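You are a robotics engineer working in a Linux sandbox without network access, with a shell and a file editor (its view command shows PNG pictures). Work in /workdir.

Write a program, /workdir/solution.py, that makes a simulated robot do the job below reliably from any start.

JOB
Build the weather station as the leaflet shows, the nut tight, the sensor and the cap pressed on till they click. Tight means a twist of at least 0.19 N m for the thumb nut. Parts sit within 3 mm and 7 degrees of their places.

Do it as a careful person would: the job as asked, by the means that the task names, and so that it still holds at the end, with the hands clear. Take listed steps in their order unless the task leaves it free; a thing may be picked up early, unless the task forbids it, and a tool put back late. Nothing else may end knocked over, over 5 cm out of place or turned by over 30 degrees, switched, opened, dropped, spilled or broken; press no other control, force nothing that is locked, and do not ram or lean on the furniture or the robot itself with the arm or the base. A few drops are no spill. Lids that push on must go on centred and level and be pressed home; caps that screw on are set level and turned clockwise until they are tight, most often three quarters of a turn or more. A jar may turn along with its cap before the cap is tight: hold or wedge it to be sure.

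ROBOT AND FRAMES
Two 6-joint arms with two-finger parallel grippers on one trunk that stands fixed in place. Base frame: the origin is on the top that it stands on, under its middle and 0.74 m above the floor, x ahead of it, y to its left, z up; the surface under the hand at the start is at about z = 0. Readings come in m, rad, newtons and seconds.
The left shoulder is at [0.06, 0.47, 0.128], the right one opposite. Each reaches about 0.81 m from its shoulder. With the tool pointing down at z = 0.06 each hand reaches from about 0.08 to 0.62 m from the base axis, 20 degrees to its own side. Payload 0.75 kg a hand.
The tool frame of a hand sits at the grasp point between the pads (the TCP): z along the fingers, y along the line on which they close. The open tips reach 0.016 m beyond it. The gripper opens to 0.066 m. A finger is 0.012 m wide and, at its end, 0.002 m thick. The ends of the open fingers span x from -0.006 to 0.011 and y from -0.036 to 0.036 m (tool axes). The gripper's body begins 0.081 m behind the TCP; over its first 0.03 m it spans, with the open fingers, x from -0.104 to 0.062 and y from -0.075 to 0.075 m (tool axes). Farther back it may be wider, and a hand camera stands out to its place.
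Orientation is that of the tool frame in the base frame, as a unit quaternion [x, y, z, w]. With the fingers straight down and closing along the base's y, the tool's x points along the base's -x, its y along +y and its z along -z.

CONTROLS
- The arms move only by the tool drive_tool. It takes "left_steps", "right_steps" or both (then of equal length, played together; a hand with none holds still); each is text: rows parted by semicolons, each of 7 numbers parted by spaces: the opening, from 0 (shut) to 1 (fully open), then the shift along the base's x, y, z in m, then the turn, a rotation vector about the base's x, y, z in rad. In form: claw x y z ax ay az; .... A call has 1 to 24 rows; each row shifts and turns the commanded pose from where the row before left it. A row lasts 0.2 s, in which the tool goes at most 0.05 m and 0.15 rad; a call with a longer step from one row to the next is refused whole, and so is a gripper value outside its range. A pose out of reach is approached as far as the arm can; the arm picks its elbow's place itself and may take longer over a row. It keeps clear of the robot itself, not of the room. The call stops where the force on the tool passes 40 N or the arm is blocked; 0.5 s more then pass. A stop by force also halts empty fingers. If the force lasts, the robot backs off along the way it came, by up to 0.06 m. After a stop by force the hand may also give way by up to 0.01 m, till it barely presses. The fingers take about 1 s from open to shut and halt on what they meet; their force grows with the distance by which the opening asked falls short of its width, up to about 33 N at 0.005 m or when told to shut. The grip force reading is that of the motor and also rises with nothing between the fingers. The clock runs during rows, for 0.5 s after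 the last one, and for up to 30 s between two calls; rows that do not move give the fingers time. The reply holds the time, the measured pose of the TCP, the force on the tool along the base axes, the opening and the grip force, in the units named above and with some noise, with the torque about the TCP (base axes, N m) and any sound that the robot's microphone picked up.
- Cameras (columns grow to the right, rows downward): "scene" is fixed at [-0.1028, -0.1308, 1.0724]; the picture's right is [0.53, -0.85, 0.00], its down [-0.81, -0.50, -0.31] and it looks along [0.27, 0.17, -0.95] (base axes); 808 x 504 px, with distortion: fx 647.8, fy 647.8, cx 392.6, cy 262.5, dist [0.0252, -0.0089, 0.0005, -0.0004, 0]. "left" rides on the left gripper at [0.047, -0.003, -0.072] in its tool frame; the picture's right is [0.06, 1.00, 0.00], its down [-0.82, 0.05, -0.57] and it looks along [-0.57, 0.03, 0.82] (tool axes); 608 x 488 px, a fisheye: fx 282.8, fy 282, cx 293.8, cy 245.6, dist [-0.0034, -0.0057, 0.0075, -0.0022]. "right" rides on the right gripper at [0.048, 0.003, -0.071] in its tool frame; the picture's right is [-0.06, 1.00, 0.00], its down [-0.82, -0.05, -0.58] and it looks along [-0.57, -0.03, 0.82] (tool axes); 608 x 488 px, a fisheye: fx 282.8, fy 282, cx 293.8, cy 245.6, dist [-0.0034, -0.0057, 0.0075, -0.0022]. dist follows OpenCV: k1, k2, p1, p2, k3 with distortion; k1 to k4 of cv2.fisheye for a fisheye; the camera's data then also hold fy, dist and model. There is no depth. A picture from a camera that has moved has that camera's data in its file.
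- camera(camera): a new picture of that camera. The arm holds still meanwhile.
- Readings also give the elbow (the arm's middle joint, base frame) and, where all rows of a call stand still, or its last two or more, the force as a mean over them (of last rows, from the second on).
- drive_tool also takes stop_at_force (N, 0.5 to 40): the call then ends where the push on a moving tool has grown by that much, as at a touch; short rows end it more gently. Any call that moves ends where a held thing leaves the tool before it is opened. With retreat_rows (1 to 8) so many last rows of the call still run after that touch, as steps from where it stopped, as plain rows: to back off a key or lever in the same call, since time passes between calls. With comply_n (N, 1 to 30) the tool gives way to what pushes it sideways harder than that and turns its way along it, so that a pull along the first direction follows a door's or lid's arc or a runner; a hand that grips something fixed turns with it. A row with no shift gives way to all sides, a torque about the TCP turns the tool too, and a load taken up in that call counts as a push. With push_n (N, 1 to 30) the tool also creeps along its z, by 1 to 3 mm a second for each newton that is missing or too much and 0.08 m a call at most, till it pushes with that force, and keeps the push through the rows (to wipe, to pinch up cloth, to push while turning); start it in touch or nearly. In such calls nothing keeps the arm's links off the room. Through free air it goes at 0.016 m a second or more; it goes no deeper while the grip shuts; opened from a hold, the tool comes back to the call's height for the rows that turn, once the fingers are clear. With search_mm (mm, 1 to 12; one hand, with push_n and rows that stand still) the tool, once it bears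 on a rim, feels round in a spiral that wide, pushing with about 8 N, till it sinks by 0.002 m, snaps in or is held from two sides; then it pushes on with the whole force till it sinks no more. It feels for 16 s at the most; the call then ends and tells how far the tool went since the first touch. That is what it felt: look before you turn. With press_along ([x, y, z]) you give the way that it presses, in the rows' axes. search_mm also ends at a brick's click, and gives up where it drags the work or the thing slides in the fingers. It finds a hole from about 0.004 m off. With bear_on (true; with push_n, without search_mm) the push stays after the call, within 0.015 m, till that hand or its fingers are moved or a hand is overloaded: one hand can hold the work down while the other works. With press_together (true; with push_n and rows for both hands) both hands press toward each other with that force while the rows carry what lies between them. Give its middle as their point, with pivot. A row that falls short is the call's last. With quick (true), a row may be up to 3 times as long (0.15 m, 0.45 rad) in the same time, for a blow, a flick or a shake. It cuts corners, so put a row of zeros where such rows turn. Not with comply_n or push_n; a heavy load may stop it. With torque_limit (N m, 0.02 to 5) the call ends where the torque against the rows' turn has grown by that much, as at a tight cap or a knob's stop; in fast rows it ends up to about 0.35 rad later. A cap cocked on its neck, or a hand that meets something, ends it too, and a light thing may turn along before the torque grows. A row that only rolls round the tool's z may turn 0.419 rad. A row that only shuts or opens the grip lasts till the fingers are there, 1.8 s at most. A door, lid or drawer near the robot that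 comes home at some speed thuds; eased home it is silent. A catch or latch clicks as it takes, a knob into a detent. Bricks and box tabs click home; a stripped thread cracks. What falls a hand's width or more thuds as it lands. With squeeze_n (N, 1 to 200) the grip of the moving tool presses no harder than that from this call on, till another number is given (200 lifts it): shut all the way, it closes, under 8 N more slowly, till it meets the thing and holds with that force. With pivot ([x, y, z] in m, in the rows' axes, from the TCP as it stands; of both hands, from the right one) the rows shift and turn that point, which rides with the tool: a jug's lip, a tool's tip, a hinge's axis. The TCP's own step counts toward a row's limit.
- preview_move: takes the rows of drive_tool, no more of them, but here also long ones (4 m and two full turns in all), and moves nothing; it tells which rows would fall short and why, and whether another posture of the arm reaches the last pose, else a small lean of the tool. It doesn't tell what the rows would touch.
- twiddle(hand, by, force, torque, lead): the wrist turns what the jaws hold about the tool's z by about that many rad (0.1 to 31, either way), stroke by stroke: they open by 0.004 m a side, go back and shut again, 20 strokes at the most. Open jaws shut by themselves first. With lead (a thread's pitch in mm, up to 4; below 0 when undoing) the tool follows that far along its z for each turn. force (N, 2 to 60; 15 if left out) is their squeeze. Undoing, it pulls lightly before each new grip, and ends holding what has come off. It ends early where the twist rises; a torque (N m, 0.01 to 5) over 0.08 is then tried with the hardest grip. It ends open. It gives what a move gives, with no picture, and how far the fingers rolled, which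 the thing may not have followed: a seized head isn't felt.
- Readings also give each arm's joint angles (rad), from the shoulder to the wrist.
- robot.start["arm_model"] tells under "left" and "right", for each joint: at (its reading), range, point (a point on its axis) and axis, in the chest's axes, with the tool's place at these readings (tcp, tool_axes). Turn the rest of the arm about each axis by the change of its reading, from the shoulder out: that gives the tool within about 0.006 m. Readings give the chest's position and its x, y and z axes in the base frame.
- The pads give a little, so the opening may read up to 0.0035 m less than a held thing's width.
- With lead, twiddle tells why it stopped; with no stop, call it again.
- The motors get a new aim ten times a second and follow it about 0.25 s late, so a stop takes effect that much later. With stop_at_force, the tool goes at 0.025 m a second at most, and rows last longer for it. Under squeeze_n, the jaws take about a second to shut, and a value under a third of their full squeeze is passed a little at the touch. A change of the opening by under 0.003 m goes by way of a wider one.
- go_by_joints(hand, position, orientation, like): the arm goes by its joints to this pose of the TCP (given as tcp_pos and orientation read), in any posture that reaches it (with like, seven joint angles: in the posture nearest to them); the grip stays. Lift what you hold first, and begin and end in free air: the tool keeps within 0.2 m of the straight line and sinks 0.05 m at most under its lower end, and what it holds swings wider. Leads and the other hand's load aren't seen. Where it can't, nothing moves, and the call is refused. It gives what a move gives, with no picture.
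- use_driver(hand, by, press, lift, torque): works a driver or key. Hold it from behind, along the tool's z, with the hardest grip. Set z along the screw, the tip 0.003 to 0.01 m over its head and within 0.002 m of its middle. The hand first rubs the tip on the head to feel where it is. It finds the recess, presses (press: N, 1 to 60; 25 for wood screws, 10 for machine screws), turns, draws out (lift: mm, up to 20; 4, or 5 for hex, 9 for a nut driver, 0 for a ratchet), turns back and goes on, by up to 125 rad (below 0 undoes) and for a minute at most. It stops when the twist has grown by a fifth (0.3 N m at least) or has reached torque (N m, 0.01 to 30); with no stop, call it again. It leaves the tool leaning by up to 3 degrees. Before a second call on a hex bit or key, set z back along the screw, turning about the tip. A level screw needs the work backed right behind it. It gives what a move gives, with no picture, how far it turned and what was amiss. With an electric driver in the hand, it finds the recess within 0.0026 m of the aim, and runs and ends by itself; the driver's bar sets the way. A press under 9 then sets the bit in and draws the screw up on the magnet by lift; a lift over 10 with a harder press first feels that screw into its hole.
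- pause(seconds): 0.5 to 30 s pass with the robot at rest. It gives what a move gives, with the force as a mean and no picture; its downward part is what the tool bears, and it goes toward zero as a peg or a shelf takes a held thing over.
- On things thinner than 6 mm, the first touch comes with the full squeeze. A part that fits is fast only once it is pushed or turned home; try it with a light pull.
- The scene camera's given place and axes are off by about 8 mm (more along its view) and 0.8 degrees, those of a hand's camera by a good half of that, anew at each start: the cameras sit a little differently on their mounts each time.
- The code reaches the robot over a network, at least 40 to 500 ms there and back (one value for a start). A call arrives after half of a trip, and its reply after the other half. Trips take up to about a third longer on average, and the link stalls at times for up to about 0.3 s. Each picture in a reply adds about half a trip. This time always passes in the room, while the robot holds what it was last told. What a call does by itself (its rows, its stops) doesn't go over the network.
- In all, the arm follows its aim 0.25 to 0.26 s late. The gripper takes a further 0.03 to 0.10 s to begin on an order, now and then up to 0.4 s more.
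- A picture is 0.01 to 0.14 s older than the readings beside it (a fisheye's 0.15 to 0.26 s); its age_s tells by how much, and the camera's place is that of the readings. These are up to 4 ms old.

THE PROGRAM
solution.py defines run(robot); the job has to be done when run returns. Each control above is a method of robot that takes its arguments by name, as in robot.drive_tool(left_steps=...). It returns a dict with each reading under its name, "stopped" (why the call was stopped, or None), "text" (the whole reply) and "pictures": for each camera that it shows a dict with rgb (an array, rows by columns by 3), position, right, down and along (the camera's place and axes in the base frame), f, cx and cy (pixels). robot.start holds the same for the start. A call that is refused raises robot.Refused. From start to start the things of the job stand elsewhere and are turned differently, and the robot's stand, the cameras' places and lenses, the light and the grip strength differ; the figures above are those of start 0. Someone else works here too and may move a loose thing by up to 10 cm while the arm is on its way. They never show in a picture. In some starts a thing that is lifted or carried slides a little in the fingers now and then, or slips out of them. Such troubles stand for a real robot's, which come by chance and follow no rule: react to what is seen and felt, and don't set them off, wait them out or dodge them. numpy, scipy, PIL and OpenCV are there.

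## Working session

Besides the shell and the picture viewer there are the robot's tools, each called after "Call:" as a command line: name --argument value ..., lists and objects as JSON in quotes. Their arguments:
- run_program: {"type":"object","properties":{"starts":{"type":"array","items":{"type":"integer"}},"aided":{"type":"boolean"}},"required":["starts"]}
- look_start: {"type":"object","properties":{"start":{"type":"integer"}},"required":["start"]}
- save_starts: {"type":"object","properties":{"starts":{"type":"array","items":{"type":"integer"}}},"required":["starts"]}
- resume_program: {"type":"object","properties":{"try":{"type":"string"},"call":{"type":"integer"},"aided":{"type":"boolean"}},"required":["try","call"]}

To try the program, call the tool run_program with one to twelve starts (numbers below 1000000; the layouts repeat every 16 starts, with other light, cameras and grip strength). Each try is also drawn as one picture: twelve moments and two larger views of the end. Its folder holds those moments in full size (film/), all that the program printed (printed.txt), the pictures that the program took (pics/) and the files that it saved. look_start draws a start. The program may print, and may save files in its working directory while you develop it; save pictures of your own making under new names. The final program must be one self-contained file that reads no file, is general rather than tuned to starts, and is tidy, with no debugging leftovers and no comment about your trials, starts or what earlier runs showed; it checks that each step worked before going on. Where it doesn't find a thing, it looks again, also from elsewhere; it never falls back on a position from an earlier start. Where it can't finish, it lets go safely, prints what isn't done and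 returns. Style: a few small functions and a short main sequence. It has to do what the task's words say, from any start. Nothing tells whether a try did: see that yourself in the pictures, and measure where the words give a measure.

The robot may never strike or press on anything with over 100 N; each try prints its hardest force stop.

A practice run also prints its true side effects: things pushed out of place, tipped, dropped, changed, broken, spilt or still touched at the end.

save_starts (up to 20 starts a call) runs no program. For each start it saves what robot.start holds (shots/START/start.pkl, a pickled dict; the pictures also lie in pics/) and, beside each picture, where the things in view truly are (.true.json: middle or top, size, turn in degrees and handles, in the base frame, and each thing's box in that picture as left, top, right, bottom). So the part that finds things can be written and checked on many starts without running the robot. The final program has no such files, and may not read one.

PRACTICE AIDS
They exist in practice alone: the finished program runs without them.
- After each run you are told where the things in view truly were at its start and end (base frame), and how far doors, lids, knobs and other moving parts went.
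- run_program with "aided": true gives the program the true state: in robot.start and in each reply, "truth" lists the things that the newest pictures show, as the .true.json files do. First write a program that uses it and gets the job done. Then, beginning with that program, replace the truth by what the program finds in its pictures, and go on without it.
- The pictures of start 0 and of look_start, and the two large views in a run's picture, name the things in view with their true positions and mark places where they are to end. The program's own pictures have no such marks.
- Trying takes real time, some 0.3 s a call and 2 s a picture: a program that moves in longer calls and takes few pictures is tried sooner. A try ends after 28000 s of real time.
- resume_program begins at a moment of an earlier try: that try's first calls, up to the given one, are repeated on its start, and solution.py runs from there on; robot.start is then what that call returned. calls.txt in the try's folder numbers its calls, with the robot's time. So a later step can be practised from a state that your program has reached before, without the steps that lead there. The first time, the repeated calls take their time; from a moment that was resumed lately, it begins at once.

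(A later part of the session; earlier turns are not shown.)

```bash
cd /workdir && cat src/60_grasp.py src/70_build.py
```

```text
# ---------------------------------------------------------------- planning grips

PAD, FINGERTIP = np.array([3.4, 0, 11]) * MM, np.array([8.5, 0, 15.3]) * MM
LIFT, SPARE, AWKWARD = 45 * MM, 14 * MM, 3
# A grip is the tool's pose in a part's axes, and width is that of the part between the fingers.
Plan = collections.namedtuple("Plan", "cost grip width arm part goal", defaults=[np.inf] + 5 * [None])


def spins(stride):
    return np.array([turned(angle * DEG * Z) for angle in range(0, 360, stride)])


def side_grips(width, low, tilts, yaws=range(0, 360, 15), pad=PAD):
    """Grips whose fingertips come down to this height, by tilts with their costs."""
    grips = []
    for (tilt, cost), yaw in itertools.product(tilts.items(), yaws):
        axes = pointing(yaw * DEG, tilt * DEG)
        height = low + 4.2 * np.cos(tilt * DEG) + 5 * np.sin(tilt * DEG)
        grips.append(Plan(cost, pose(height * MM * Z - axes @ pad, axes), width * MM))
    return grips


def cup_grips():
    """Grips that pinch a cup's arm from above and below, from either side."""
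    grips = []
    for side, slant, roll in itertools.product((1, -1), (10, 17, 24), (90, -90)):
        axes = pointing(side * (90 + slant) * DEG, 90 * DEG, roll * DEG)
        grips.append(Plan((slant / 22) ** 2 + 1.5 * (axes[0, 0] > 0), pose(16.5 * MM * X - axes @ (PAD - 1.5 * MM * Z), axes), 4.2 * MM))
    return grips


def rough_grips(part):
    """Grips from above on the part's main piece, however it lies, wherever two sides face each other."""
    corners, flattest = apply(part.pose, part.shape[0].corners), min(part.pose[:3, :3].T, key=lambda axis: abs(axis[2]))
    for yaw, tilt in itertools.product(bearing_of(flattest) + np.arange(0, 360, 15) * DEG, np.r_[-30:60:15] * DEG):
        axes = pointing(yaw, tilt)
        across = corners @ axes[:, 1]
        left, right = (corners[abs(across - end) < 1.2 * MM].mean(axis=0) for end in (across.min(), across.max()))
        if angle_between(unit((right - left) * (X + Y)), axes[:, 1]) < 0.2 and np.ptp(across) < OPEN - 8 * MM:
            yield Plan(tilt ** 2, inverse(part.pose) @ pose((left + right) / 2 + MM * Z - axes @ PAD, axes), np.ptp(across))


GRIPS = {"sensor": side_grips(14, 10, {40: 0, 50: 0.1, 60: 0.4}, (90, -90)) + side_grips(14, 8, {50: 1, 60: 1}, (90, -90), PAD + 3 * MM * Z),
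         "louvre": side_grips(56, 2.5, {35: 0, 20: 0.3, 50: 0.6, 0: 0.8}),
         "roof": side_grips(56, 2.5, {20: 0, 35: 0.1, 0: 0.5, 50: 0.6}),
         "nut": side_grips(25.4, 5.5, {20: 0, 35: 0.1, 0: 0.2, 50: 0.6}),
         "bearing": side_grips(21.6, 1.2, {15: 0, 0: 0.2, 30: 0.2, 45: 0.6}),
         "hub": side_grips(52, 7, {20: 0, 35: 0.2, 0: 0.3, 50: 0.6}),
         "cap": side_grips(13.4, 10, {15: 0, 0: 0.2, 35: 0.3, 50: 0.7, 70: 1.5}),
         "cup": cup_grips(),
         "foot": side_grips(5.8, 150, {20: 0, 0: 0.1, 40: 0.2, 60: 0.6}),
         "rotor": side_grips(52, 10, {0: 0, 15: 1}, pad=PAD * Z)}
ALIKE = collections.defaultdict(lambda: spins(15), sensor=spins(180), cup=spins(360))


def like(frame, model, kind):
    """The frame, spun about its z to face as the model does if a thing of this kind is round."""
    return frame @ turned((len(ALIKE[kind]) > 2) * bearing_of(frame[:3, :3].T @ model[:3, 0]) * Z)


def backed(tool, distance):
    return shifted(tool, -distance * tool[:3, 2])


def raised(frame, height):
    return shifted(frame, height * Z)


def over(tool):
    """The pose from which a hand comes in to grip."""
    return raised(backed(tool, 25 * MM), 50 * MM)


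def cheapest(plans):
    return min(plans, key=lambda plan: plan.cost, default=Plan())


def takings(arms, part, grips=None):
    """The ways in which the part can be taken, the easiest first."""
    plans, bodies = [], arms[0].things if part.kind == "rotor" else without(arms[0].things, part)
    for plan, arm in itertools.product(grips or GRIPS[part.kind], arms):
        strain = arm.strain([part.pose @ plan.grip, over(part.pose @ plan.grip)], plan.width + SPARE, bodies)
        plans += [plan._replace(cost=plan.cost + strain, arm=arm, part=part)] if strain < np.inf else []
    return sorted(plans, key=lambda plan: plan.cost)


def plan_move(plans, goals, way_to):
    """The best of these takings for any of the goals, which come with their costs; way_to gives the part's poses on its way."""
    best = Plan()
    for plan, (worth, goal) in itertools.product(plans, goals):
        if plan.cost + worth < best.cost - 0.1:
            strain = plan.arm.strain(way_to(goal) @ plan.grip, plan.width + SPARE, without(plan.arm.things, plan.part))
            best = cheapest([best, plan._replace(cost=plan.cost + worth + strain, goal=goal)])
    return best


def from_above(rise):
    return lambda goal: [raised(goal, height) for height in np.linspace(0, rise, 2 + int(rise / 0.06))]


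def straight_from(start, lift):
    return lambda goal: [stepped(raised(start, lift), share * step_between(start, goal)) for share in np.linspace(0, 1, 8)]


def crowding(spots, things):
    """For each spot on the table, how close a thing set down there would be to the others."""
    gaps = np.array([thing.distance(spots) for thing in things]) - 50 * MM
    return np.sum(np.where(gaps < 8 * MM, np.inf, 3 * np.maximum(1 - gaps / 0.08, 0) ** 2), axis=0)


# ---------------------------------------------------------------- taking and setting down

def take(plan):
    """Comes in on the part, looking at it twice, and grips it."""
    _, grip, width, arm, part, _ = plan
    say("plan", part.kind, arm.hand, float(plan.cost), float(np.arccos(-grip[2, 2]) / DEG), arm.model.joints(part.pose @ grip), arm.model.joints(plan.goal @ grip))  #dev
    arm.width, arm.opening, views = width, width + SPARE, []
    arm.claim([part.pose @ grip, over(part.pose @ grip)])
    arm.travel(over(part.pose @ grip))
    for distance in (35 * MM, 22 * MM):
        views.append(arm.look())
        fit(views, {part: spread(3, 1, 2, 6)}, without(arm.things, part))
        if part.match < 0.45:
            raise Trouble(f"the {part.kind} is no longer where it was")
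        arm.slide(backed(part.pose @ grip, distance))
    arm.slide(backed(part.pose @ grip, MM))
    arm.settle(part.pose @ grip, 1.2 * MM, 1.2 * MM, PAD)
    arm.open_to(0)
    say("gap", arm.gap / MM, float(width / MM))  #dev
    if not arm.grips():
        raise Trouble(f"the fingers missed the {part.kind}")
    arm.held, arm.grip, arm.taken_from = part, inverse(arm.tool) @ part.pose, part.pose
    arm.grip[:3, 3] -= apply(arm.grip @ grip, PAD)[1] * Y


def let_go(arm):
    """Takes the load off the fingers, opens them and draws the hand back."""
    arm.press(-1)
    arm.held = None
    arm.open_to(arm.gap + SPARE)
    arm.slide(backed(arm.tool, LIFT))


def set_down(arm, goal):
    for height in (4 * MM, -MM):
        arm.slide(raised(goal @ inverse(arm.grip), height), pace=5 * MM, free=False)
    let_go(arm)


def carry(arm, goal, rise=LIFT):
    arm.slide(raised(arm.tool, LIFT if arm.tool[2, 3] < 0.1 else 15 * MM))
    arm.travel(raised(goal @ inverse(arm.grip), rise))


def shift(plan, lift):
    """Moves a thing on a short straight way, just over the others or, with no lift, where it stands."""
    take(plan)
    tools = straight_from(plan.part.pose, lift)(plan.goal) @ inverse(plan.arm.grip)
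    plan.arm.taken_from = plan.part.pose if lift else None
    plan.arm.claim(tools)
    plan.arm.slide(*tools, pace=20 * MM)
    set_down(plan.arm, plan.goal) if lift else let_go(plan.arm)


def lay_out(arms, part):
    """Moves an awkwardly placed part into the open, where it is easy to take."""
    others = without(arms[0].things, part)
    spots = np.array([(x, side * y, 0) for x in np.r_[0.1:0.42:0.03] for y in np.r_[0:0.36:0.03] for side in (1, -1)])
    costs = crowding(spots, others) + 5 * abs(length(spots - the(others, "foot").pose[:3, 3]) - 0.2) + 3 * length(spots - part.middle())
    goals, now = [], part.pose
    for spot, axes in itertools.product(spots[np.argsort(costs)[:20:5]], RESTS[part.kind]):
        part.pose = resting(part.kind, pose(spot, axes), others)
        if (worth := cheapest(takings(arms, part)).cost) < AWKWARD:
            goals += [(worth, part.pose @ spin) for spin in ALIKE[part.kind]]
    part.pose = now
    plan = plan_move(takings(arms, part, [*rough_grips(part), *GRIPS[part.kind]]), goals, from_above(LIFT))
    if plan.arm:
        take(plan)
        carry(plan.arm, plan.goal)
        set_down(plan.arm, plan.goal)


def free_hand(arm):
    """Puts back what the hand still holds, unless that is in its place already, and opens it."""
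    if arm.held and arm.grips() and arm.taken_from is not None:
        goal, arm.taken_from = arm.taken_from, None
        carry(arm, goal)
        set_down(arm, goal)
    elif arm.opening == 0:
        let_go(arm)


# ---------------------------------------------------------------- putting a part in its place

# Where a kind of part goes: onto which base, into which seats in the base's axes, how far over a seat it first
# meets the base, how hard it is pushed home (N) and how far from its seat it may then be seen.
Place = collections.namedtuple("Place", "kind base seats depth pushes leeway", defaults=((3,), 2.7 * MM))
HOVER = 20 * MM
WORKPLACE = np.array([0.215, 0.03, 0])


def plan_for(place, plans):
    goals = [(0, place.base.pose @ seat @ spin) for seat in place.seats for spin in ALIKE[place.kind]]
    return plan_move(plans, goals, from_above(place.depth + HOVER))


def measure(arm, base):
    """Finds how the held part sits in the hand, and where the thing is that it goes onto."""
    if not arm.grips():
        raise Trouble(f"the {arm.held.kind} has slipped")
    observe(arm, base, {arm.held: spread(2.5, 2.5, 5, 5)})
    arm.grip = inverse(arm.tool) @ arm.held.pose


def nose_of(part):
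    return min(solid.corners[:, 2].min() for solid in part.shape) * Z


def insert(arm, base, seat, depth):
    """Lowers the held part into its seat; where it meets an edge, it lifts a little and aims anew."""
    part, nose = arm.held, nose_of(arm.held)

    def tool_at(height):
        return like(base.pose @ raised(seat, height), part.pose, part.kind) @ inverse(arm.grip)

    def height_now():
        return (inverse(base.pose @ seat) @ part.pose)[2, 3]

    def sinks_to(height):
        arm.slide(tool_at(height), pace=4 * MM, free=False)
        say("dip", height / MM, (apply(inverse(base.pose @ seat) @ part.pose, nose) - nose) / MM, arm.force)  #dev
        return height_now() < height + 3.5 * MM

    for _ in range(12):
        measure(arm, base)
        height = min(height_now(), depth)
        if height < depth - 3 * MM:
            arm.taken_from = None
            if height < 4.5 * MM:
                return
        arm.slide(tool_at(height + 7 * MM))
        measure(arm, base)
        arm.settle(tool_at(height + 3.5 * MM), 0.5 * MM, 1.5 * MM, apply(arm.grip, nose))
        for stop in np.linspace(height - 5 * MM, -2 * MM, 2 + int(height / (14 * MM))):
            if not any(sinks_to(stop) for _ in range(3)) or not arm.grips():
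                break
    raise Trouble(f"the {part.kind} does not go into its place")


def sits(arm, part, place, seat):
    """Whether both hands' pictures show the part in this seat. If it is not even near, it counts as lost."""
    base = place.base
    part.pose = like(base.pose @ seat, part.pose, part.kind)
    views = observe(arm, base)
    part.pose = like(base.pose @ seat, part.pose, part.kind)
    fit(views, {part: spread(2, 4, 5, 5), base: STEADY}, without(arm.things, part, base))
    miss = inverse(base.pose @ seat) @ part.pose
    say("seated", part.kind, miss[:3, 3] / MM, angle_between(miss[:3, 2], Z) / DEG)  #dev
    if part.match < 0.5 or miss[2, 3] < -place.leeway:
        part.pose = NOWHERE
    return part.pose is not NOWHERE and length(miss[:3, 3]) < place.leeway and angle_between(miss[:3, 2], Z) < 12 * DEG


def over_seats(parts, place):
    return [part for part in parts if any(length((inverse(place.base.pose @ seat) @ part.pose)[:2, 3]) < 6 * MM for seat in place.seats)]


def make_handy(arms, place, plans):
    """Turns the rotor, or turns the foot and stands it where both hands reach it well, if that makes the work much easier."""
    base, now = place.base, place.base.pose
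    spots, costs, lift = now[None, :3, 3], np.zeros(1), 0
    if base.kind == "foot":
        spots, lift = np.array([now[:3, 3], *itertools.product(np.r_[0.17:0.3:0.01], np.r_[-0.12:0.16:0.01], [0])]), 35 * MM
        costs = length((spots - WORKPLACE) / [0.04, 0.06, 1]) ** 2 + crowding(spots, without(arms[0].things, base))

    def cost_at(frame):
        base.pose = frame
        cost, base.pose = plan_for(place, plans).cost, now
        return cost + 0.2 * length(step_between(now, frame)[3:])

    staying, plan = costs[0] + cost_at(now) - 1, Plan()
    if staying > costs.min() + cheapest(plans).cost:
        goals = [(costs.min() + cost_at(goal), goal) for goal in pose(spots[costs.argmin()]) @ spins(15)]
        plan = plan_move(takings(arms, base), [goal for goal in goals if goal[0] < staying], straight_from(now, lift))
        say("handy", base.kind, float(costs[0]), float(staying), float(costs.min()), spots[costs.argmin()] / MM, float(min(g[0] for g in goals)), float(plan.cost))  #dev
    if plan.arm:
        shift(plan, lift)
        look_over(arms, place)
        save(arms, f"handy{Log.me.k}")  #dev


def look_over(arms, place):
    """Has both hands look at the seats, and finds the base anew."""
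    mouths = apply(place.base.pose, np.array(place.seats)[:, :3, 3])
    reach = Body(place.kind, pose()).shape[0].radius + 8 * MM
    for arm in arms:
        watch(arm, np.vstack([mouths + reach * heading(angle) + 8 * MM * Z for angle in range(6)]), [arm.tool], 35 * DEG)
    observe(arms[0], place.base, spin=180)


def choose(arms, place):
    """The plan for the part that is easiest to bring, after getting it and the base to where they are handy."""
    parts = without(of_kind(arms[0].things, place.kind), *lost(arms[0].things))
    if not parts:
        raise Trouble(f"no {place.kind} is to be seen")
    part = min(parts, key=lambda part: cheapest(takings(arms, part)).cost)
    for bearable in (AWKWARD, -1):
        if cheapest(takings(arms, part)).cost > bearable:
            lay_out(arms, part)
        if place.kind in ("sensor", "cup"):
            make_handy(arms, place, takings(arms, part))
        plan = plan_for(place, takings(arms, part))
        if plan.arm:
            break
    return plan


def bring(arms, place):
    """Takes a part and holds it over its seat, with the other hand looking on. One that is stuck there comes first."""
    stuck = over_seats(of_kind(arms[0].things, place.kind), place)
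    plan = plan_for(place, takings(arms, stuck[0])) if stuck else choose(arms, place)
    if not plan.arm:
        raise Trouble(f"no hand can bring the {place.kind} to its place")
    take(plan)
    if not stuck:
        carry(plan.arm, plan.goal, place.depth + HOVER)
    tools = from_above(place.depth + HOVER)(plan.goal @ plan.grip)[::-1]
    mouth = plan.goal[:3, 3] + place.depth * Z + nose_of(plan.part)
    watch(plan.arm, mouth + np.outer([1, 12], MM * Z), tools + [backed(tools[-1], LIFT)], (40 if place.kind == "cup" else 20) * DEG)
    return plan.arm, plan.part, inverse(place.base.pose) @ plan.goal


def put_on(arms, place):
    """Gets a part into its place and makes sure that it sits there. One that went astray may be there already."""
    parts = of_kind(arms[0].things, place.kind)
    if place.kind == "cup" or lost(parts) or over_seats(parts, place):
        look_over(arms, place)
    for part, seat in itertools.product(over_seats(parts, place) + lost(parts), place.seats):
        if sits(arms[0], part, place, seat):
            return part
    arm, part, seat = bring(arms, place)
    insert(arm, place.base, seat, place.depth)
    for force in place.pushes:
        if not arm.clicked():
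            arm.press(force)
    let_go(arm)
    if not sits(arm, part, place, seat):
        raise Trouble(f"the {part.kind} does not sit in its place")
    return part


def join(arms, base, part):
    """From now on the part counts as a piece of the base."""
    base.take_on(part, inverse(base.pose) @ part.pose)
    arms[0].things.remove(part)
    for arm in arms:
        arm.heard = ""


def press_till_click(arms, part, base):
    """Presses on the part's top with the edge of the shut fingertips."""
    def tool_at(axes, height):
        top = apply(part.pose, (20 * MM + height) * Z)
        return pose(top + MM * unit((base.pose[:3, 3] - top) * (X + Y)) - axes @ FINGERTIP, axes)

    choices = [(arm, pointing(yaw * DEG, tilt * DEG)) for arm in arms for yaw in range(0, 360, 15) for tilt in (30, 40, 50)]
    arm, axes = min(choices, key=lambda choice: choice[0].strain(from_above(LIFT)(tool_at(choice[1], 0)), 0, without(arms[0].things, part)))
    arm.opening, tools = 0, [tool_at(axes, height) for height in (10 * MM, 30 * MM, 0)]
    arm.travel(backed(tools[0], 25 * MM))
    watch(arm, part.corners(), tools, 20 * DEG)
    for force in (16, 20, 24, 28):
        arm.slide(tool_at(axes, 8 * MM), free=False)
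        observe(arm, base, {part: STEADY})
        arm.settle(tool_at(axes, 2.5 * MM), 0.8 * MM, 1.5 * MM, FINGERTIP)
        arm.slide(tool_at(axes, -4 * MM), pace=4 * MM, free=False)
        say("touch", apply(inverse(part.pose) @ arm.tool, FINGERTIP) / MM, arm.force)  #dev
        arm.press(force)
        say("press", force, apply(inverse(part.pose) @ arm.tool, FINGERTIP) / MM, arm.force, arm.heard)  #dev
        arm.press(-1)
        if arm.clicked():
            break
    arm.slide(backed(tools[0], 25 * MM))
    observe(arm, base, {part: STEADY})


# ---------------------------------------------------------------- the thumb nut

NUT_SEAT, TIGHT = 124 * MM, 0.3
_, NUT_GRIP, NUT_WIDTH, *_ = side_grips(25.4, 4, {0: 0}, pad=PAD * [0.3, 0, 1])[0]


def grip_nut(arm, nut, foot):
    """Grips the nut with the wrist wound back, and tells how far it still is over its seat."""
    arm.roll_to(-2.8)
    observe(arm, foot, {nut: spread(4, 1, 1, 1)})
    arm.settle(like(pose(nut.pose[:3, 3]), arm.tool @ inverse(NUT_GRIP), "nut") @ NUT_GRIP, MM, 1.5 * MM, PAD * Z)
    arm.open_to(0)
    if not arm.grips():
        raise Trouble("the fingers missed the nut")
    return (inverse(foot.pose) @ nut.pose)[2, 3] - NUT_SEAT


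def turn_nut(arm, nut, foot, angle, push, **options):
    """One stroke, pushing down so that the foot does not turn along. Tells whether it ended at the torque limit."""
    before = apply(arm.tool, PAD * Z)
    arm.press(push)
    stopped = arm.roll_to(arm.q[5] + angle, 0.1 + angle / 28, **options)["stopped"]
    show(arm, foot, "roll")  #dev
    arm.press(-1)
    for body in (nut, foot):
        body.pose = shifted(body.pose, (apply(arm.tool, PAD * Z) - before) * (X + Y))
    arm.open_to(NUT_WIDTH + SPARE)
    arm.slide(raised(arm.tool, 9 * MM), free=False)
    return "torque" in (stopped or "")


def tighten(arms, nut, foot):
    """Runs the nut down in long, light strokes, and turns on in short ones till it resists with the torque TIGHT."""
    arm = min(arms, key=lambda arm: length(shoulder(arm.hand) - nut.pose[:3, 3]))
    tools = [arm.model.tool(np.r_[arm.model.joints(nut.pose @ NUT_GRIP)[:5], roll]) for roll in np.linspace(-2.8, 2.8, 15)]
    arm.width, arm.opening = NUT_WIDTH, NUT_WIDTH + SPARE
    arm.travel(raised(tools[0], 55 * MM))
    watch(arm, nut.corners()[::8], tools, 5 * DEG)
    arm.slide(raised(tools[0], 6 * MM))
    for stroke in range(24):
        if grip_nut(arm, nut, foot) > 0.9 * MM:
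            turn_nut(arm, nut, foot, 5.6, 3 + stroke / 5, torque_limit=0.2)
        elif turn_nut(arm, nut, foot, 1.1, 17, torque_limit=TIGHT):
            grip_nut(arm, nut, foot)
            turn_nut(arm, nut, foot, 0.35, 17)  # The wrist springs back after a stop, so the last stroke has none.
            arm.slide(raised(arm.tool, 55 * MM))
            return
    raise Trouble("the nut does not get tight")
```

```bash
cd /workdir && cat src/80_steps.py src/90_main.py src/dev.py src/f.py build.sh last.sh mall.sh st.py; cat load.txt
```

```text
# ---------------------------------------------------------------- the leaflet's steps

MAST_TOP = 172
SLOT = pose(np.array([0, -18.9, 19.5]) * MM)
SOCKETS = [spin @ pose(np.array([17, 0, 27.8]) * MM) for spin in spins(120)]


def on_mast(arms, kind, height, **options):
    return Place(kind, the(arms[0].things, "foot"), [pose(height * MM * Z)], (MAST_TOP - height) * MM, **options)


def mount_sensor(arms):
    place = Place("sensor", the(arms[0].things, "foot"), [SLOT], 5.5 * MM, (8,))
    sensor = put_on(arms, place)
    save(arms, "slot")  #dev
    if not arms[0].clicked():
        press_till_click(arms, sensor, place.base)
    if not arms[0].clicked():
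        raise Trouble("the sensor has not clicked")
    join(arms, place.base, sensor)


def stack(arms, kind, height):
    place = on_mast(arms, kind, height)
    join(arms, place.base, put_on(arms, place))


def mount_nut(arms):
    place = on_mast(arms, "nut", 131.5, leeway=9 * MM)
    nut = put_on(arms, place)
    save(arms, "thread")  #dev
    tighten(arms, nut, place.base)
    join(arms, place.base, nut)


def mount_hub(arms):
    put_on(arms, on_mast(arms, "hub", 140.7)).kind = "rotor"


def mount_cap(arms):
    place = Place("cap", the(arms[0].things, "rotor"), [pose(23.4 * MM * Z)], 7.9 * MM, (7, 13, 20), 2.2 * MM)
    cap = put_on(arms, place)
    if not arms[0].clicked():
        raise Trouble("the cap has not clicked")
    join(arms, place.base, cap)


def mount_cup(arms):
    rotor = the(arms[0].things, "rotor")
    place = Place("cup", rotor, [seat for seat in SOCKETS if rotor.distance(apply(rotor.pose, seat[None, :3, 3])) > 0], 14.6 * MM)
    join(arms, rotor, put_on(arms, place))


STEPS = [("the sensor", mount_sensor),
         *[(f"louvre {k + 1}", stack, "louvre", 44.2 + 16 * k) for k in range(4)],
         ("the roof", stack, "roof", 108.2),
         ("the nut", mount_nut),
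         ("the bearing", stack, "bearing", 138),
         ("the hub", mount_hub),
         ("the cap", mount_cap),
         *[(f"cup {k + 1}", mount_cup) for k in range(3)]]
TRIES = 6


def make_arms(robot):
    things = [Body("unseen", pose()), Body("post", pose()), *[Body("stand", pose(shoulder(hand) * (X + Y))) for hand in SIDE],
              Body("board", NOWHERE), *[Body(kind, NOWHERE) for kind in PARTS for _ in range(PARTS[kind])]]
    left, right = arms = [Arm(robot, hand, things) for hand in SIDE]
    left.other, right.other = right, left
    return arms


def succeeds(arms, step, *arguments):
    """Carries out a step. After trouble it frees the hands, looks round and tries again in another way."""
    for failures in range(TRIES):
        try:
            for arm in arms:
                arm.whim = 0.5 * failures
                free_hand(arm)
            if failures:
                survey(arms)
            step(arms, *arguments)
            return True
        except (Trouble, arms[0].robot.Refused) as trouble:
            print(f"Trouble: {trouble}"[:150])
            say("TROUBLE", trouble, [f.name for f in traceback.extract_tb(trouble.__traceback__)])  #dev
            save(arms, f"t{Log.me.n}")  #dev
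    return False


def run(robot):
    arms, steps = make_arms(robot), list(STEPS)
    if succeeds(arms, survey):
        while steps and succeeds(arms, *steps[0][1:]):
            steps.pop(0)
    succeeds(arms, withdraw_both)
    print(f"Not done: {', '.join(step[0] for step in steps)}." if steps else "The weather station is built.")


import pickle, time, os, sys, traceback, json
from PIL import Image
np.set_printoptions(precision=2,suppress=True,linewidth=200)
class Log:
    me=None; k=0
    def __init__(s,robot,n=0):
        s._r=robot; s.start=robot.start; s.Refused=robot.Refused; s.n=n; s.t=0; s.f=open('log.pkl','wb'); s.out=open('dev.txt','w'); s._put('start',{},robot.start); Log.me=s; os.makedirs('fits',exist_ok=True)
    def _put(s,name,kw,r):
        d={k:v for k,v in r.items() if k!='pictures'}; d['pics']=list(r.get('pictures',())); s.t=r.get('time_s',s.t); s.last=d if 'left_tcp_pos' in d else s.__dict__.get('last')
        pickle.dump((s.n,name,kw,d),s.f); s.f.flush()
        extra=[l for l in r.get('text','').split('\n') if l and not l.startswith(('left_','right_','chest','time_s','left joints allow','right joints allow','stops so far','truth'))]
        if name not in('camera','start') and extra: say('TEXT',name,{k:v for k,v in kw.items() if 'steps' not in k},' / '.join(extra)[:600])
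    def __getattr__(s,name):
        def call(**kw):
            r=getattr(s._r,name)(**kw); s.n+=1; s._put(name,kw,r); return r
        return call
def say(*a):
    if Log.me: print(Log.me.n,*['%.2f'%v if isinstance(v,float) else v for v in a],file=Log.me.out,flush=True)
def _draw(v,bodies,others,out=300):
    O=[[v.pixels(o[1]) for o in visible_outline(v,b,list(bodies)+list(others))] for b in bodies]
    P=v.pixels(bodies[0].corners()); c=(P.max(0)+P.min(0))/2; half=min(250,max(40,(P.max(0)-P.min(0)).max()/2*1.3+15)); k=out/2/half
    im=cv2.warpAffine(v.rgb,np.array([[-k,0,out/2+k*c[0]],[0,-k,out/2+k*c[1]]]),(out,out),flags=cv2.INTER_CUBIC); im=(255*(im/255.)**.8).astype(np.uint8)
    for o,col in zip(O,[(255,0,255),(0,255,255),(255,255,0)]*3):
        for p in (c-np.vstack(o+[np.zeros((0,2))]))*k+out/2: cv2.circle(im,tuple(int(round(a)) for a in p),1 if k>2.5 else 0,col,-1)
    cv2.putText(im,f"{v.n} {v.model.hand[0]} "+' '.join('%s %d'%(b.kind[:3],b.match*100) for b in bodies),(3,14),0,.45,(255,255,0)); return im
_fit=fit
def fit(views,spreads,others=(),**kw):
    before=[b.pose for b in spreads]; _fit(views,spreads,others,**kw); who=sys._getframe(1).f_code.co_name
    if Log.me and views and who not in('refit',):
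        B=list(spreads); rel=inverse(B[-1].pose)@B[0].pose
        say('fit',who,*[f'{b.kind} {b.match:.2f}/{b.seen:.0f} d{(step_between(p,b.pose)*[1e3,1e3,1e3,57.3,57.3,57.3]).round(1)}' for b,p in zip(B,before)],*(['rel',(rel[:3,3]*1e3).round(1),(rel[:2,2]/DEG).round(1),round(bearing_of(rel[:,0])/DEG)] if len(B)>1 else []))
        Image.fromarray(np.hstack([_draw(v,B,others) for v in views[-2:]])).save(f'fits/{Log.me.n:04d}.jpg',quality=88)
        with open('fits.pkl','ab') as f: pickle.dump((Log.me.n,who,[v.n for v in views],[(b.kind,p,b.pose) for b,p in zip(B,before)]),f)
def save(arms,name):
    arms[0].drive([STILL]); th=arms[0].things; st=dict(Log.me.start); st['pictures']={k:{a:b for a,b in p.items() if a!='rgb'} for k,p in st['pictures'].items()}
    pickle.dump(dict(step=Log.me.k,name=str(name),n=Log.me.n,t=Log.me.t,start=st,last=Log.me.last,arms=[dict(width=a.width,aim=a.aim,opening=a.opening,grip=a.grip,taken_from=a.taken_from,trim=a.trim,heard=a.heard) for a in arms],errors=[a.model.errors for a in arms],held=[th.index(a.held) if a.held else None for a in arms],
        things=[(b.kind,b.pose,[(s.colour,s.corners,s.traced) for s in b.shape]) for b in th]),open(f'state_{name}.pkl','wb')); say('SAVE',name,'t=%.0f cpu=%.0f'%(Log.me.t,time.process_time()))
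def load_things(S): return [Body(k,NOWHERE if p[0,3]>5 else p,[Solid(c,P/MM,t) for c,P,t in e]) for k,p,e in S['things']]
def restore(robot):
    if robot.start.get('time_s',9)<5: return make_arms(Log(robot)),None
    F=open('/workdir/load.txt').read().split(); SS=[pickle.load(open('/workdir/runs/'+f.replace(':','/state_')+'.pkl','rb')) for f in F]; now=robot.start
    S=min(SS,key=lambda S:abs(S['t']-now['time_s'])+sum(length(np.array(S['last'][h+'_tcp_pos'])-now[h+'_tcp_pos']) for h in SIDE)*1e3)
    log=Log(robot,S['n']); log.start=S['start']; log.last=now; log.k=S['step']; log.trouble=S['name'][0]=='t' and S['name'][1].isdigit()
    arms=make_arms(log); say('resumed',F[[s is S for s in SS].index(True)],*[(np.array(now[h+'_tcp_pos'])-S['last'][h+'_tcp_pos'])/MM for h in SIDE]); th=arms[0].things; th[:]=load_things(S)
    for a,e,h,d in zip(arms,S['errors'],S['held'],S['arms']):
        a.model.errors=e; a.__dict__.update(d); a.held=None if h is None else th[h]; a.note(now)
    return arms,S['step']
def tru(arm,*names):
    r=arm.robot.camera(camera=arm.hand); return ' '.join('%s %s %s'%(t['name'].split()[-1],(np.array(t['centre'])/MM).round(1),(t['yaw'],t.get('tilt',0))) for t in (r.get('truth') or []) if any(n in t['name'] for n in names))
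def show(arm,foot,w,*a): say(w,Log.me.t,apply(inverse(foot.pose)@arm.tool,11*MM*Z)/MM,arm.tool[:2,2]/DEG,arm.q[5],arm.gap/MM,arm.force,arm.twist,*a)
def run(robot):
    arms,k=restore(robot); steps=list(STEPS); fresh=k is None
    try:
        if not fresh and Log.me.trouble: succeeds(arms,survey)
        if not fresh or succeeds(arms,survey):
            del steps[:k or 0]
            while steps:
                Log.me.k=k=len(STEPS)-len(steps); say('STEP',steps[0][0]); save(arms,k)
                if k==STOP or not succeeds(arms,*steps[0][1:]): break
                steps.pop(0)
        if k!=STOP: succeeds(arms,withdraw_both)
    except Exception: say(traceback.format_exc()); print(traceback.format_exc()[-600:])
    print('left',len(steps),'t=%.0f cpu=%.0f'%(Log.me.t,time.process_time()))
STOP=99
#!/bin/bash
cd /workdir
if [ "$1" = final ]; then cat src/[0-9][0-9]_*.py | grep -v '#dev$' > solution.py
else cat src/[0-9][0-9]_*.py src/dev.py src/$1.py > solution.py; fi
python -m pyflakes solution.py 2>/dev/null | grep -i undefined; python -m py_compile solution.py; wc -l solution.py
#!/bin/bash
# last.sh [pattern]: dev log of the newest matching run, without the chatter
d=$(ls -d /workdir/runs/*$1* | tail -1); echo $d; grep -vE "^[0-9]+ +(settle|used|lower)" $d/dev.txt | sed 's/  */ /g' | cut -c1-${2:-260}
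#!/bin/bash
export OMP_NUM_THREADS=1; cd /workdir; (python mock.py 16 17 18 19 20 21 22 23 > /tmp/m1.txt 2>&1 & python mock.py 24 25 26 27 28 29 30 31 > /tmp/m2.txt 2>&1; wait); cat /tmp/m1.txt /tmp/m2.txt | grep -v ^calls | uniq | sed 's/ t=0//' | cut -c1-300
"""from st import *; arms=state(file)"""
import sys; from tools import *
exec(compile(open('/workdir/solution.py').read(),'solution.py','exec'))
class R_: pass
def state(f):
    S=pickle.load(open(f,'rb')); r=R_(); r.start=S['start']; arms=make_arms(r); th=arms[0].things; th[:]=load_things(S)
    for a,e,h,d in zip(arms,S['errors'],S['held'],S['arms']):
        a.model.errors=e; a.__dict__.update(d); a.held=None if h is None else th[h]; a.note(S['last'])
    return arms
def why(arm,tools,gap,bodies):
    ro=np.array([joints_for(arm.hand,t) for t in tools])
    if slack(ro)<-.2: return 'range'
    if abs(np.diff(ro,axis=0)).max()>.7: return 'jump'
    for n,tool in enumerate(tools):
        q=arm.model.joints(tool,2); hand,links=placed(tool,hand_balls(min(gap,OPEN))),link_balls(arm.hand,q); whole=np.vstack([hand,links[3:]]); far=np.minimum(abs((whole[:,:3]-tool[:3,3])@tool[:3,2]-13*MM),.1)
        if slack(q)<0: return 'slack%d'%np.minimum(q-JOINT_RANGE[0],JOINT_RANGE[1]-q).argmin()
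        if ball_gap(hand,links[:8])<3*MM: return 'self'
        if arm.own_room(hand,links)<3*MM: return 'barred'
        if np.any(whole[:,2]-whole[:,3]<.06*far-1.5*MM): return 'table'
        for b in bodies:
            g=body_gaps(whole,[b])-(.06*far-1.5*MM)
            if g.min()<0: return f'{b.kind}:{"finger" if g.argmin()<22 else "palm" if g.argmin()<len(hand) else "link"}'
    return 'ok'
def whys(arms,part,grips): return [(a.hand,dict(collections.Counter(why(a,[part.pose@p.grip,over(part.pose@p.grip)],p.width+SPARE,without(a.things,part)) for p in grips))) for a in arms]
027_start17:pressed
```

```bash
cd /workdir && ./build.sh f
```

```text
1778 solution.py
```

Call:
run_program --starts '[32,33,35,37]'

```text
start 32: the program ran to its end; ended at 1911 s after 968 calls; force stops 1, the hardest at 40 N; side effects: none; picture: runs/030_start32/film.png
truly, at the start (base frame, m): mast foot middle [0.326, -0.005, 0.086], turned -7.0 degrees; louvre dish middle [0.151, 0.053, 0.008], turned -88.0 degrees; louvre dish middle [0.347, 0.098, 0.008], turned -177.0 degrees; louvre dish middle [0.126, 0.343, 0.008], turned 65.0 degrees; louvre dish middle [0.154, 0.197, 0.008], turned -105.0 degrees; roof dish middle [0.386, 0.27, 0.008], turned 175.0 degrees; ball bearing middle [0.257, -0.2, 0.021], turned -90.0 degrees; rotor hub middle [0.351, -0.411, 0.011], turned -23.0 degrees; wind cup middle [0.415, -0.176, 0.008], turned 55.0 degrees; wind cup middle [0.454, -0.296, 0.008], turned -35.0 degrees; wind cup middle [0.213, -0.2, 0.011], turned 141.0 degrees; humidity sensor middle [0.416, -0.385, 0.01], turned -9.0 degrees; thumb nut middle [0.188, -0.107, 0.007], turned -167.0 degrees; mast cap middle [0.37, 0.207, 0.012], turned 0.0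 degrees; parts board middle [0.295, -0.245, 0.014], turned -90.0 degrees; leaflet middle [0.567, -0.024, 0.133], turned -92.0 degrees
truly, at the end (base frame, m): mast foot middle [0.242, -0.044, 0.086], turned -88.0 degrees; louvre dish middle [0.242, -0.044, 0.052], turned 122.0 degrees; louvre dish middle [0.242, -0.044, 0.084], turned 32.0 degrees; louvre dish middle [0.242, -0.044, 0.1], turned -59.0 degrees; louvre dish middle [0.242, -0.044, 0.068], turned 122.0 degrees; roof dish middle [0.242, -0.044, 0.116], turned 119.0 degrees; rotor hub middle [0.242, -0.044, 0.151], turned 35.0 degrees; wind cup middle [0.242, -0.088, 0.166], turned -85.0 degrees; wind cup middle [0.204, -0.021, 0.166], turned 155.0 degrees; wind cup middle [0.281, -0.022, 0.166], turned 35.0 degrees; humidity sensor middle [0.223, -0.045, 0.029], turned 92.0 degrees; thumb nut middle [0.242, -0.044, 0.131], turned -125.0 degrees; mast cap middle [0.242, -0.044, 0.176], turned -110.0 degrees; parts board middle [0.295, -0.246, 0.014], turned -90.0 degrees
Trouble: stopped in row 5 (right hand): the held thing left the tool; the commanded pose is now the measured one
Trouble: the fingers missed the cup
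left 0 t=1910 cpu=275

start 33: the program ran to its end; ended at 2340 s after 1171 calls; force stops 0; side effects: none; picture: runs/030_start33/film.png
truly, at the start (base frame, m): mast foot middle [0.308, 0.021, 0.086], turned -87.0 degrees; louvre dish middle [0.07, 0.132, 0.008], turned -28.0 degrees; louvre dish middle [0.329, 0.132, 0.008], turned 164.0 degrees; louvre dish middle [0.364, 0.256, 0.008], turned -5.0 degrees; louvre dish middle [0.183, 0.271, 0.008], turned 106.0 degrees; roof dish middle [0.338, 0.394, 0.008], turned 155.0 degrees; ball bearing middle [0.264, -0.151, 0.021], turned -90.0 degrees; rotor hub middle [0.207, -0.259, 0.017], turned -142.0 degrees; wind cup middle [0.481, -0.195, 0.008], turned 58.0 degrees; wind cup middle [0.192, 0.035, 0.008], turned 29.0 degrees; wind cup middle [0.12, -0.097, 0.008], turned 102.0 degrees; humidity sensor middle [0.395, -0.05, 0.01], turned 14.0 degrees; thumb nut middle [0.173, -0.085, 0.007], turned 1.0 degrees; mast cap middle [0.226, 0.169, 0.012], turned -102.0 degrees; parts board middle [0.302, -0.196, 0.014], turned -90.0 degrees; leaflet middle [0.546, 0.119, 0.133], turned -85.0 degrees
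truly, at the end (base frame, m): mast foot middle [0.27, 0.027, 0.086], turned -166.0 degrees; louvre dish middle [0.27, 0.027, 0.1], turned 58.0 degrees; louvre dish middle [0.27, 0.027, 0.052], turned 96.0 degrees; louvre dish middle [0.27, 0.027, 0.084], turned 140.0 degrees; louvre dish middle [0.27, 0.027, 0.068], turned 6.0 degrees; roof dish middle [0.27, 0.027, 0.116], turned -164.0 degrees; rotor hub middle [0.27, 0.026, 0.151], turned 9.0 degrees; wind cup middle [0.481, -0.195, 0.008], turned 58.0 degrees; wind cup middle [0.192, 0.035, 0.008], turned 29.0 degrees; wind cup middle [0.246, 0.064, 0.166], turned 129.0 degrees; thumb nut middle [0.27, 0.027, 0.131], turned 18.0 degrees; mast cap middle [0.27, 0.027, 0.176], turned 171.0 degrees; parts board middle [0.302, -0.196, 0.014], turned -91.0 degrees; leaflet middle [0.546, 0.119, 0.133], turned -85.0 degrees
Trouble: the roof does not sit in its place
Trouble: the rotor is not where it should be
Trouble: the rotor is not where it should be
Trouble: the rotor is not where it should be
Trouble: the rotor is not where it should be
Trouble: the rotor is not where it should be
Trouble: the rotor is not where it should be
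left 2 t=2340 cpu=338

start 35: the program ran to its end; ended at 1817 s after 821 calls; force stops 0; side effects: none; picture: runs/030_start35/film.png
truly, at the start (base frame, m): mast foot middle [0.127, -0.011, 0.086], turned 92.0 degrees; louvre dish middle [0.263, 0.012, 0.008], turned -95.0 degrees; louvre dish middle [-0.003, 0.167, 0.008], turned -122.0 degrees; louvre dish middle [0.069, 0.285, 0.008], turned 107.0 degrees; louvre dish middle [0.171, 0.247, 0.008], turned 75.0 degrees; roof dish middle [0.278, 0.332, 0.008], turned -17.0 degrees; ball bearing middle [0.107, -0.2, 0.021], turned -90.0 degrees; rotor hub middle [0.151, -0.27, 0.022], turned -169.0 degrees; wind cup middle [-0.084, -0.245, 0.008], turned -152.0 degrees; wind cup middle [0.309, -0.292, 0.008], turned -83.0 degrees; wind cup middle [0.275, -0.212, 0.008], turned 17.0 degrees; humidity sensor middle [0.232, 0.065, 0.01], turned -35.0 degrees; thumb nut middle [0.238, -0.104, 0.007], turned 120.0 degrees; mast cap middle [0.301, -0.408, 0.012], turned 121.0 degrees; leaflet middle [0.432, 0.043, 0.133], turned -96.0 degrees; parts board middle [0.145, -0.245, 0.014], turned -90.0 degrees
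truly, at the end (base frame, m): mast foot middle [0.155, -0.013, 0.086], turned 76.0 degrees; louvre dish middle [0.155, -0.012, 0.1], turned 34.0 degrees; louvre dish middle [0.155, -0.012, 0.068], turned -57.0 degrees; louvre dish middle [0.155, -0.012, 0.084], turned 124.0 degrees; louvre dish middle [0.155, -0.013, 0.052], turned -147.0 degrees; roof dish middle [0.155, -0.013, 0.116], turned 117.0 degrees; rotor hub middle [0.155, -0.013, 0.151], turned 46.0 degrees; wind cup middle [0.163, -0.057, 0.166], turned -74.0 degrees; wind cup middle [0.189, 0.016, 0.166], turned 46.0 degrees; wind cup middle [0.113, 0.002, 0.166], turned 166.0 degrees; humidity sensor middle [0.173, -0.017, 0.029], turned -101.0 degrees; thumb nut middle [0.155, -0.013, 0.131], turned 30.0 degrees; mast cap middle [0.155, -0.013, 0.176], turned -173.0 degrees; parts board middle [0.145, -0.245, 0.014], turned -90.0 degrees; leaflet middle [0.432, 0.043, 0.133], turned -96.0 degrees
left 0 t=1817 cpu=251

start 37: the program ran to its end; ended at 1882 s after 933 calls; force stops 0; side effects: none; picture: runs/030_start37/film.png
truly, at the start (base frame, m): mast foot middle [0.256, 0.125, 0.086], turned -85.0 degrees; louvre dish middle [0.27, 0.306, 0.008], turned 115.0 degrees; louvre dish middle [0.406, 0.034, 0.008], turned 94.0 degrees; louvre dish middle [0.35, 0.465, 0.008], turned 24.0 degrees; louvre dish middle [0.393, 0.269, 0.008], turned -9.0 degrees; roof dish middle [0.233, 0.441, 0.008], turned -125.0 degrees; ball bearing middle [0.257, -0.1, 0.021], turned -90.0 degrees; rotor hub middle [0.397, -0.246, 0.011], turned -68.0 degrees; wind cup middle [0.408, -0.078, 0.008], turned -144.0 degrees; wind cup middle [0.088, 0.099, 0.008], turned 107.0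 degrees; wind cup middle [0.414, -0.373, 0.008], turned 4.0 degrees; humidity sensor middle [0.35, 0.017, 0.01], turned 79.0 degrees; thumb nut middle [0.343, 0.089, 0.007], turned 119.0 degrees; mast cap middle [0.075, -0.151, 0.012], turned -20.0 degrees; parts board middle [0.295, -0.145, 0.014], turned -90.0 degrees; leaflet middle [0.572, 0.13, 0.133], turned -85.0 degrees
truly, at the end (base frame, m): mast foot middle [0.22, 0.089, 0.086], turned -103.0 degrees; louvre dish middle [0.22, 0.089, 0.052], turned -12.0 degrees; louvre dish middle [0.22, 0.089, 0.068], turned -103.0 degrees; louvre dish middle [0.22, 0.089, 0.084], turned -148.0 degrees; louvre dish middle [0.22, 0.089, 0.1], turned -104.0 degrees; roof dish middle [0.22, 0.089, 0.116], turned 120.0 degrees; rotor hub middle [0.22, 0.089, 0.151], turned 109.0 degrees; wind cup middle [0.188, 0.059, 0.166], turned -131.0 degrees; wind cup middle [0.263, 0.077, 0.166], turned -11.0 degrees; wind cup middle [0.21, 0.133, 0.166], turned 109.0 degrees; humidity sensor middle [0.202, 0.093, 0.029], turned 77.0 degrees; mast cap middle [0.22, 0.089, 0.176], turned 11.0 degrees; parts board middle [0.295, -0.145, 0.014], turned -90.0 degrees; leaflet middle [0.572, 0.13, 0.133], turned -85.0 degrees
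Trouble: the louvre is no longer where it was
Trouble: the right arm finds no free way
left 0 t=1882 cpu=259
```

```bash
cd /workdir; for s in 32 33 35 37; do echo == $s; grep -E "TROUBLE|seated|STEP|handy" runs/030_start$s/dev.txt | sed 's/  */ /g' | cut -c1-200; done
```

```text
== 32
64 STEP the sensor
65 handy foot 8.97 8.99 2.29 [240. -0. 0.] 2.81 2.81
87 SAVE handy0 t=186 cpu=32
122 seated sensor [0.04 0.04 0.88] 0.08
137 STEP louvre 1
190 seated louvre [ 0.23 -0.23 0.31] 0.50
190 STEP louvre 2
226 seated louvre [ 0.41 1.21 -0.66] 1.46
226 STEP louvre 3
266 seated louvre [0.08 0.58 0.72] 0.76
266 STEP louvre 4
314 seated louvre [1.12 0. 0.79] 0.12
314 STEP the roof
353 seated roof [0.01 0.17 0.38] 1.03
353 STEP the nut
387 seated nut [-0.17 0.27 0.18] 0.72
531 STEP the bearing
562 seated bearing [-0.69 -0.38 0.44] 0.73
562 STEP the hub
595 seated hub [-1.08 -0.16 0.68] 0.09
595 STEP the cap
626 seated cap [-0.22 -0.09 0.14] 0.30
626 STEP cup 1
633 handy rotor 0.00 2.42 0.00 [239.3 -48.22 139.47] 3.39 inf
667 seated cup [0.32 0.16 0.16] 2.22
667 STEP cup 2
691 TROUBLE stopped in row 5 (right hand): the held thing left the tool; the commanded pose is now the measured one ['succeeds', 'mount_cup', 'put_on', 'bring', 'choose', 'lay_out', 'carry', 'slide', 
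779 handy rotor 0.00 1.26 0.00 [240.62 -48.27 139.47] 1.51 inf
808 seated cup [ 0.55 -0.1 0.89] 4.27
808 STEP cup 3
822 TROUBLE the fingers missed the cup ['succeeds', 'mount_cup', 'put_on', 'bring', 'choose', 'lay_out', 'take']
911 handy rotor 0.00 inf 0.00 [240.64 -48.92 139.15] 1.93 2.34
931 SAVE handy12 t=1825 cpu=257
965 seated cup [ 0.11 -0.82 0.04] 2.25
== 33
64 STEP the sensor
65 handy foot 7.67 7.61 5.76 [270. 20. 0.] 6.71 6.76
86 SAVE handy0 t=182 cpu=32
123 seated sensor [-0.14 0.57 0.99] 1.48
139 STEP louvre 1
183 seated louvre [-0.09 0.38 0.02] 0.39
183 STEP louvre 2
221 seated louvre [ 0.33 -0.04 -0.12] 0.25
221 STEP louvre 3
257 seated louvre [-0.07 0.16 -0.91] 0.32
257 STEP louvre 4
299 seated louvre [-0.33 0.04 -0.44] 0.04
299 STEP the roof
336 seated roof [ 1.39 1.01 -2.28] 0.43
336 TROUBLE the roof does not sit in its place ['succeeds', 'stack', 'put_on']
470 seated roof [ 0.33 0.08 -0.15] 0.51
470 STEP the nut
501 seated nut [-0.34 -0. -0.41] 1.26
629 STEP the bearing
663 seated bearing [ 0.62 0.08 -0.35] 0.19
663 STEP the hub
697 seated hub [ 0.38 -0.08 -1.13] 0.28
697 STEP the cap
754 seated cap [0.04 0.37 0.2 ] 1.18
754 STEP cup 1
794 seated cup [0.07 0.25 1.81] 3.03
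794 STEP cup 2
802 handy rotor 0.00 inf 0.00 [260.2 21.45 139.95] 3.96 4.09
827 TROUBLE the rotor is not where it should be ['succeeds', 'mount_cup', 'put_on', 'bring', 'choose', 'make_handy', 'look_over', 'observe']
896 TROUBLE the rotor is not where it should be ['succeeds', 'mount_cup', 'put_on', 'look_over', 'observe']
966 TROUBLE the rotor is not where it should be ['succeeds', 'mount_cup', 'put_on', 'look_over', 'observe']
1032 TROUBLE the rotor is not where it should be ['succeeds', 'mount_cup', 'put_on', 'look_over', 'observe']
1102 TROUBLE the rotor is not where it should be ['succeeds', 'mount_cup', 'put_on', 'look_over', 'observe']
1168 TROUBLE the rotor is not where it should be ['succeeds', 'mount_cup', 'put_on', 'look_over', 'observe']
== 35
64 STEP the sensor
65 handy foot 6.68 5.78 4.42 [170. -0. 0.] 4.56 4.66
87 SAVE handy0 t=209 cpu=32
118 seated sensor [ 0.04 -0.11 -0.29] 0.50
119 STEP louvre 1
164 seated louvre [-0.2 0.1 0.38] 0.22
164 STEP louvre 2
208 seated louvre [-0.33 0.07 -0.2 ] 0.27
208 STEP louvre 3
246 seated louvre [-0.21 0.07 -0.27] 0.35
246 STEP louvre 4
291 seated louvre [0.44 0.34 0.2 ] 0.30
291 STEP the roof
331 seated roof [-0.54 0.21 -0.39] 1.04
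331 STEP the nut
361 seated nut [ 0.27 -0.78 -0.44] 1.05
524 STEP the bearing
567 seated bearing [-0.03 0.03 -1.22] 0.79
567 STEP the hub
599 seated hub [-0.22 -0.15 -1.1 ] 0.13
599 STEP the cap
629 seated cap [0.07 0.15 0.38] 1.25
629 STEP cup 1
634 handy rotor 0.00 2.77 0.00 [158.22 -9.66 140.98] 1.24 1.30
655 SAVE handy10 t=1386 cpu=154
686 seated cup [ 0.35 -0.05 0.8 ] 2.08
686 STEP cup 2
692 handy rotor 0.00 inf 0.00 [158.49 -9.26 140.72] 1.44 1.47
712 SAVE handy11 t=1531 cpu=183
746 seated cup [-0.4 -0.15 0.87] 1.52
746 STEP cup 3
753 handy rotor 0.00 inf 0.00 [158.37 -9.16 140.74] 3.97 4.00
775 SAVE handy12 t=1704 cpu=226
818 seated cup [-0.03 1.27 0.27] 1.70
== 37
64 STEP the sensor
65 handy foot 4.91 4.65 1.41 [220. 80. 0.] 2.16 2.16
84 SAVE handy0 t=187 cpu=38
135 seated sensor [-0.29 -0.14 -0.27] 1.90
136 STEP louvre 1
139 TROUBLE the louvre is no longer where it was ['succeeds', 'stack', 'put_on', 'bring', 'take']
234 seated louvre [ 0.14 -0.21 -0.02] 0.15
234 STEP louvre 2
273 seated louvre [-0.11 0.22 -0.15] 0.25
273 STEP louvre 3
283 TROUBLE the right arm finds no free way ['succeeds', 'stack', 'put_on', 'bring', 'watch', 'travel']
388 seated louvre [-0.04 0.02 -0.24] 0.21
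388 STEP louvre 4
427 seated louvre [ 0.15 -0.02 -0.02] 0.13
427 STEP the roof
461 seated roof [-0.13 -0.54 -1.36] 0.57
461 STEP the nut
488 seated nut [-0.48 0.24 -1.03] 1.44
694 STEP the bearing
728 seated bearing [ 0.11 0.24 -1.16] 0.64
728 STEP the hub
762 seated hub [-0.06 -0.18 -1.28] 0.43
762 STEP the cap
791 seated cap [0.14 0.06 0.1 ] 0.35
791 STEP cup 1
826 seated cup [1.12 0.39 1.43] 2.99
826 STEP cup 2
833 handy rotor 0.00 1.36 0.00 [218.16 91.94 139.97] 1.70 inf
873 seated cup [0.81 1.32 0.26] 4.64
873 STEP cup 3
879 handy rotor 0.00 inf 0.00 [219.39 91.54 140.02] 2.60 2.60
898 SAVE handy12 t=1788 cpu=241
930 seated cup [0.72 0.33 0.18] 1.92
```

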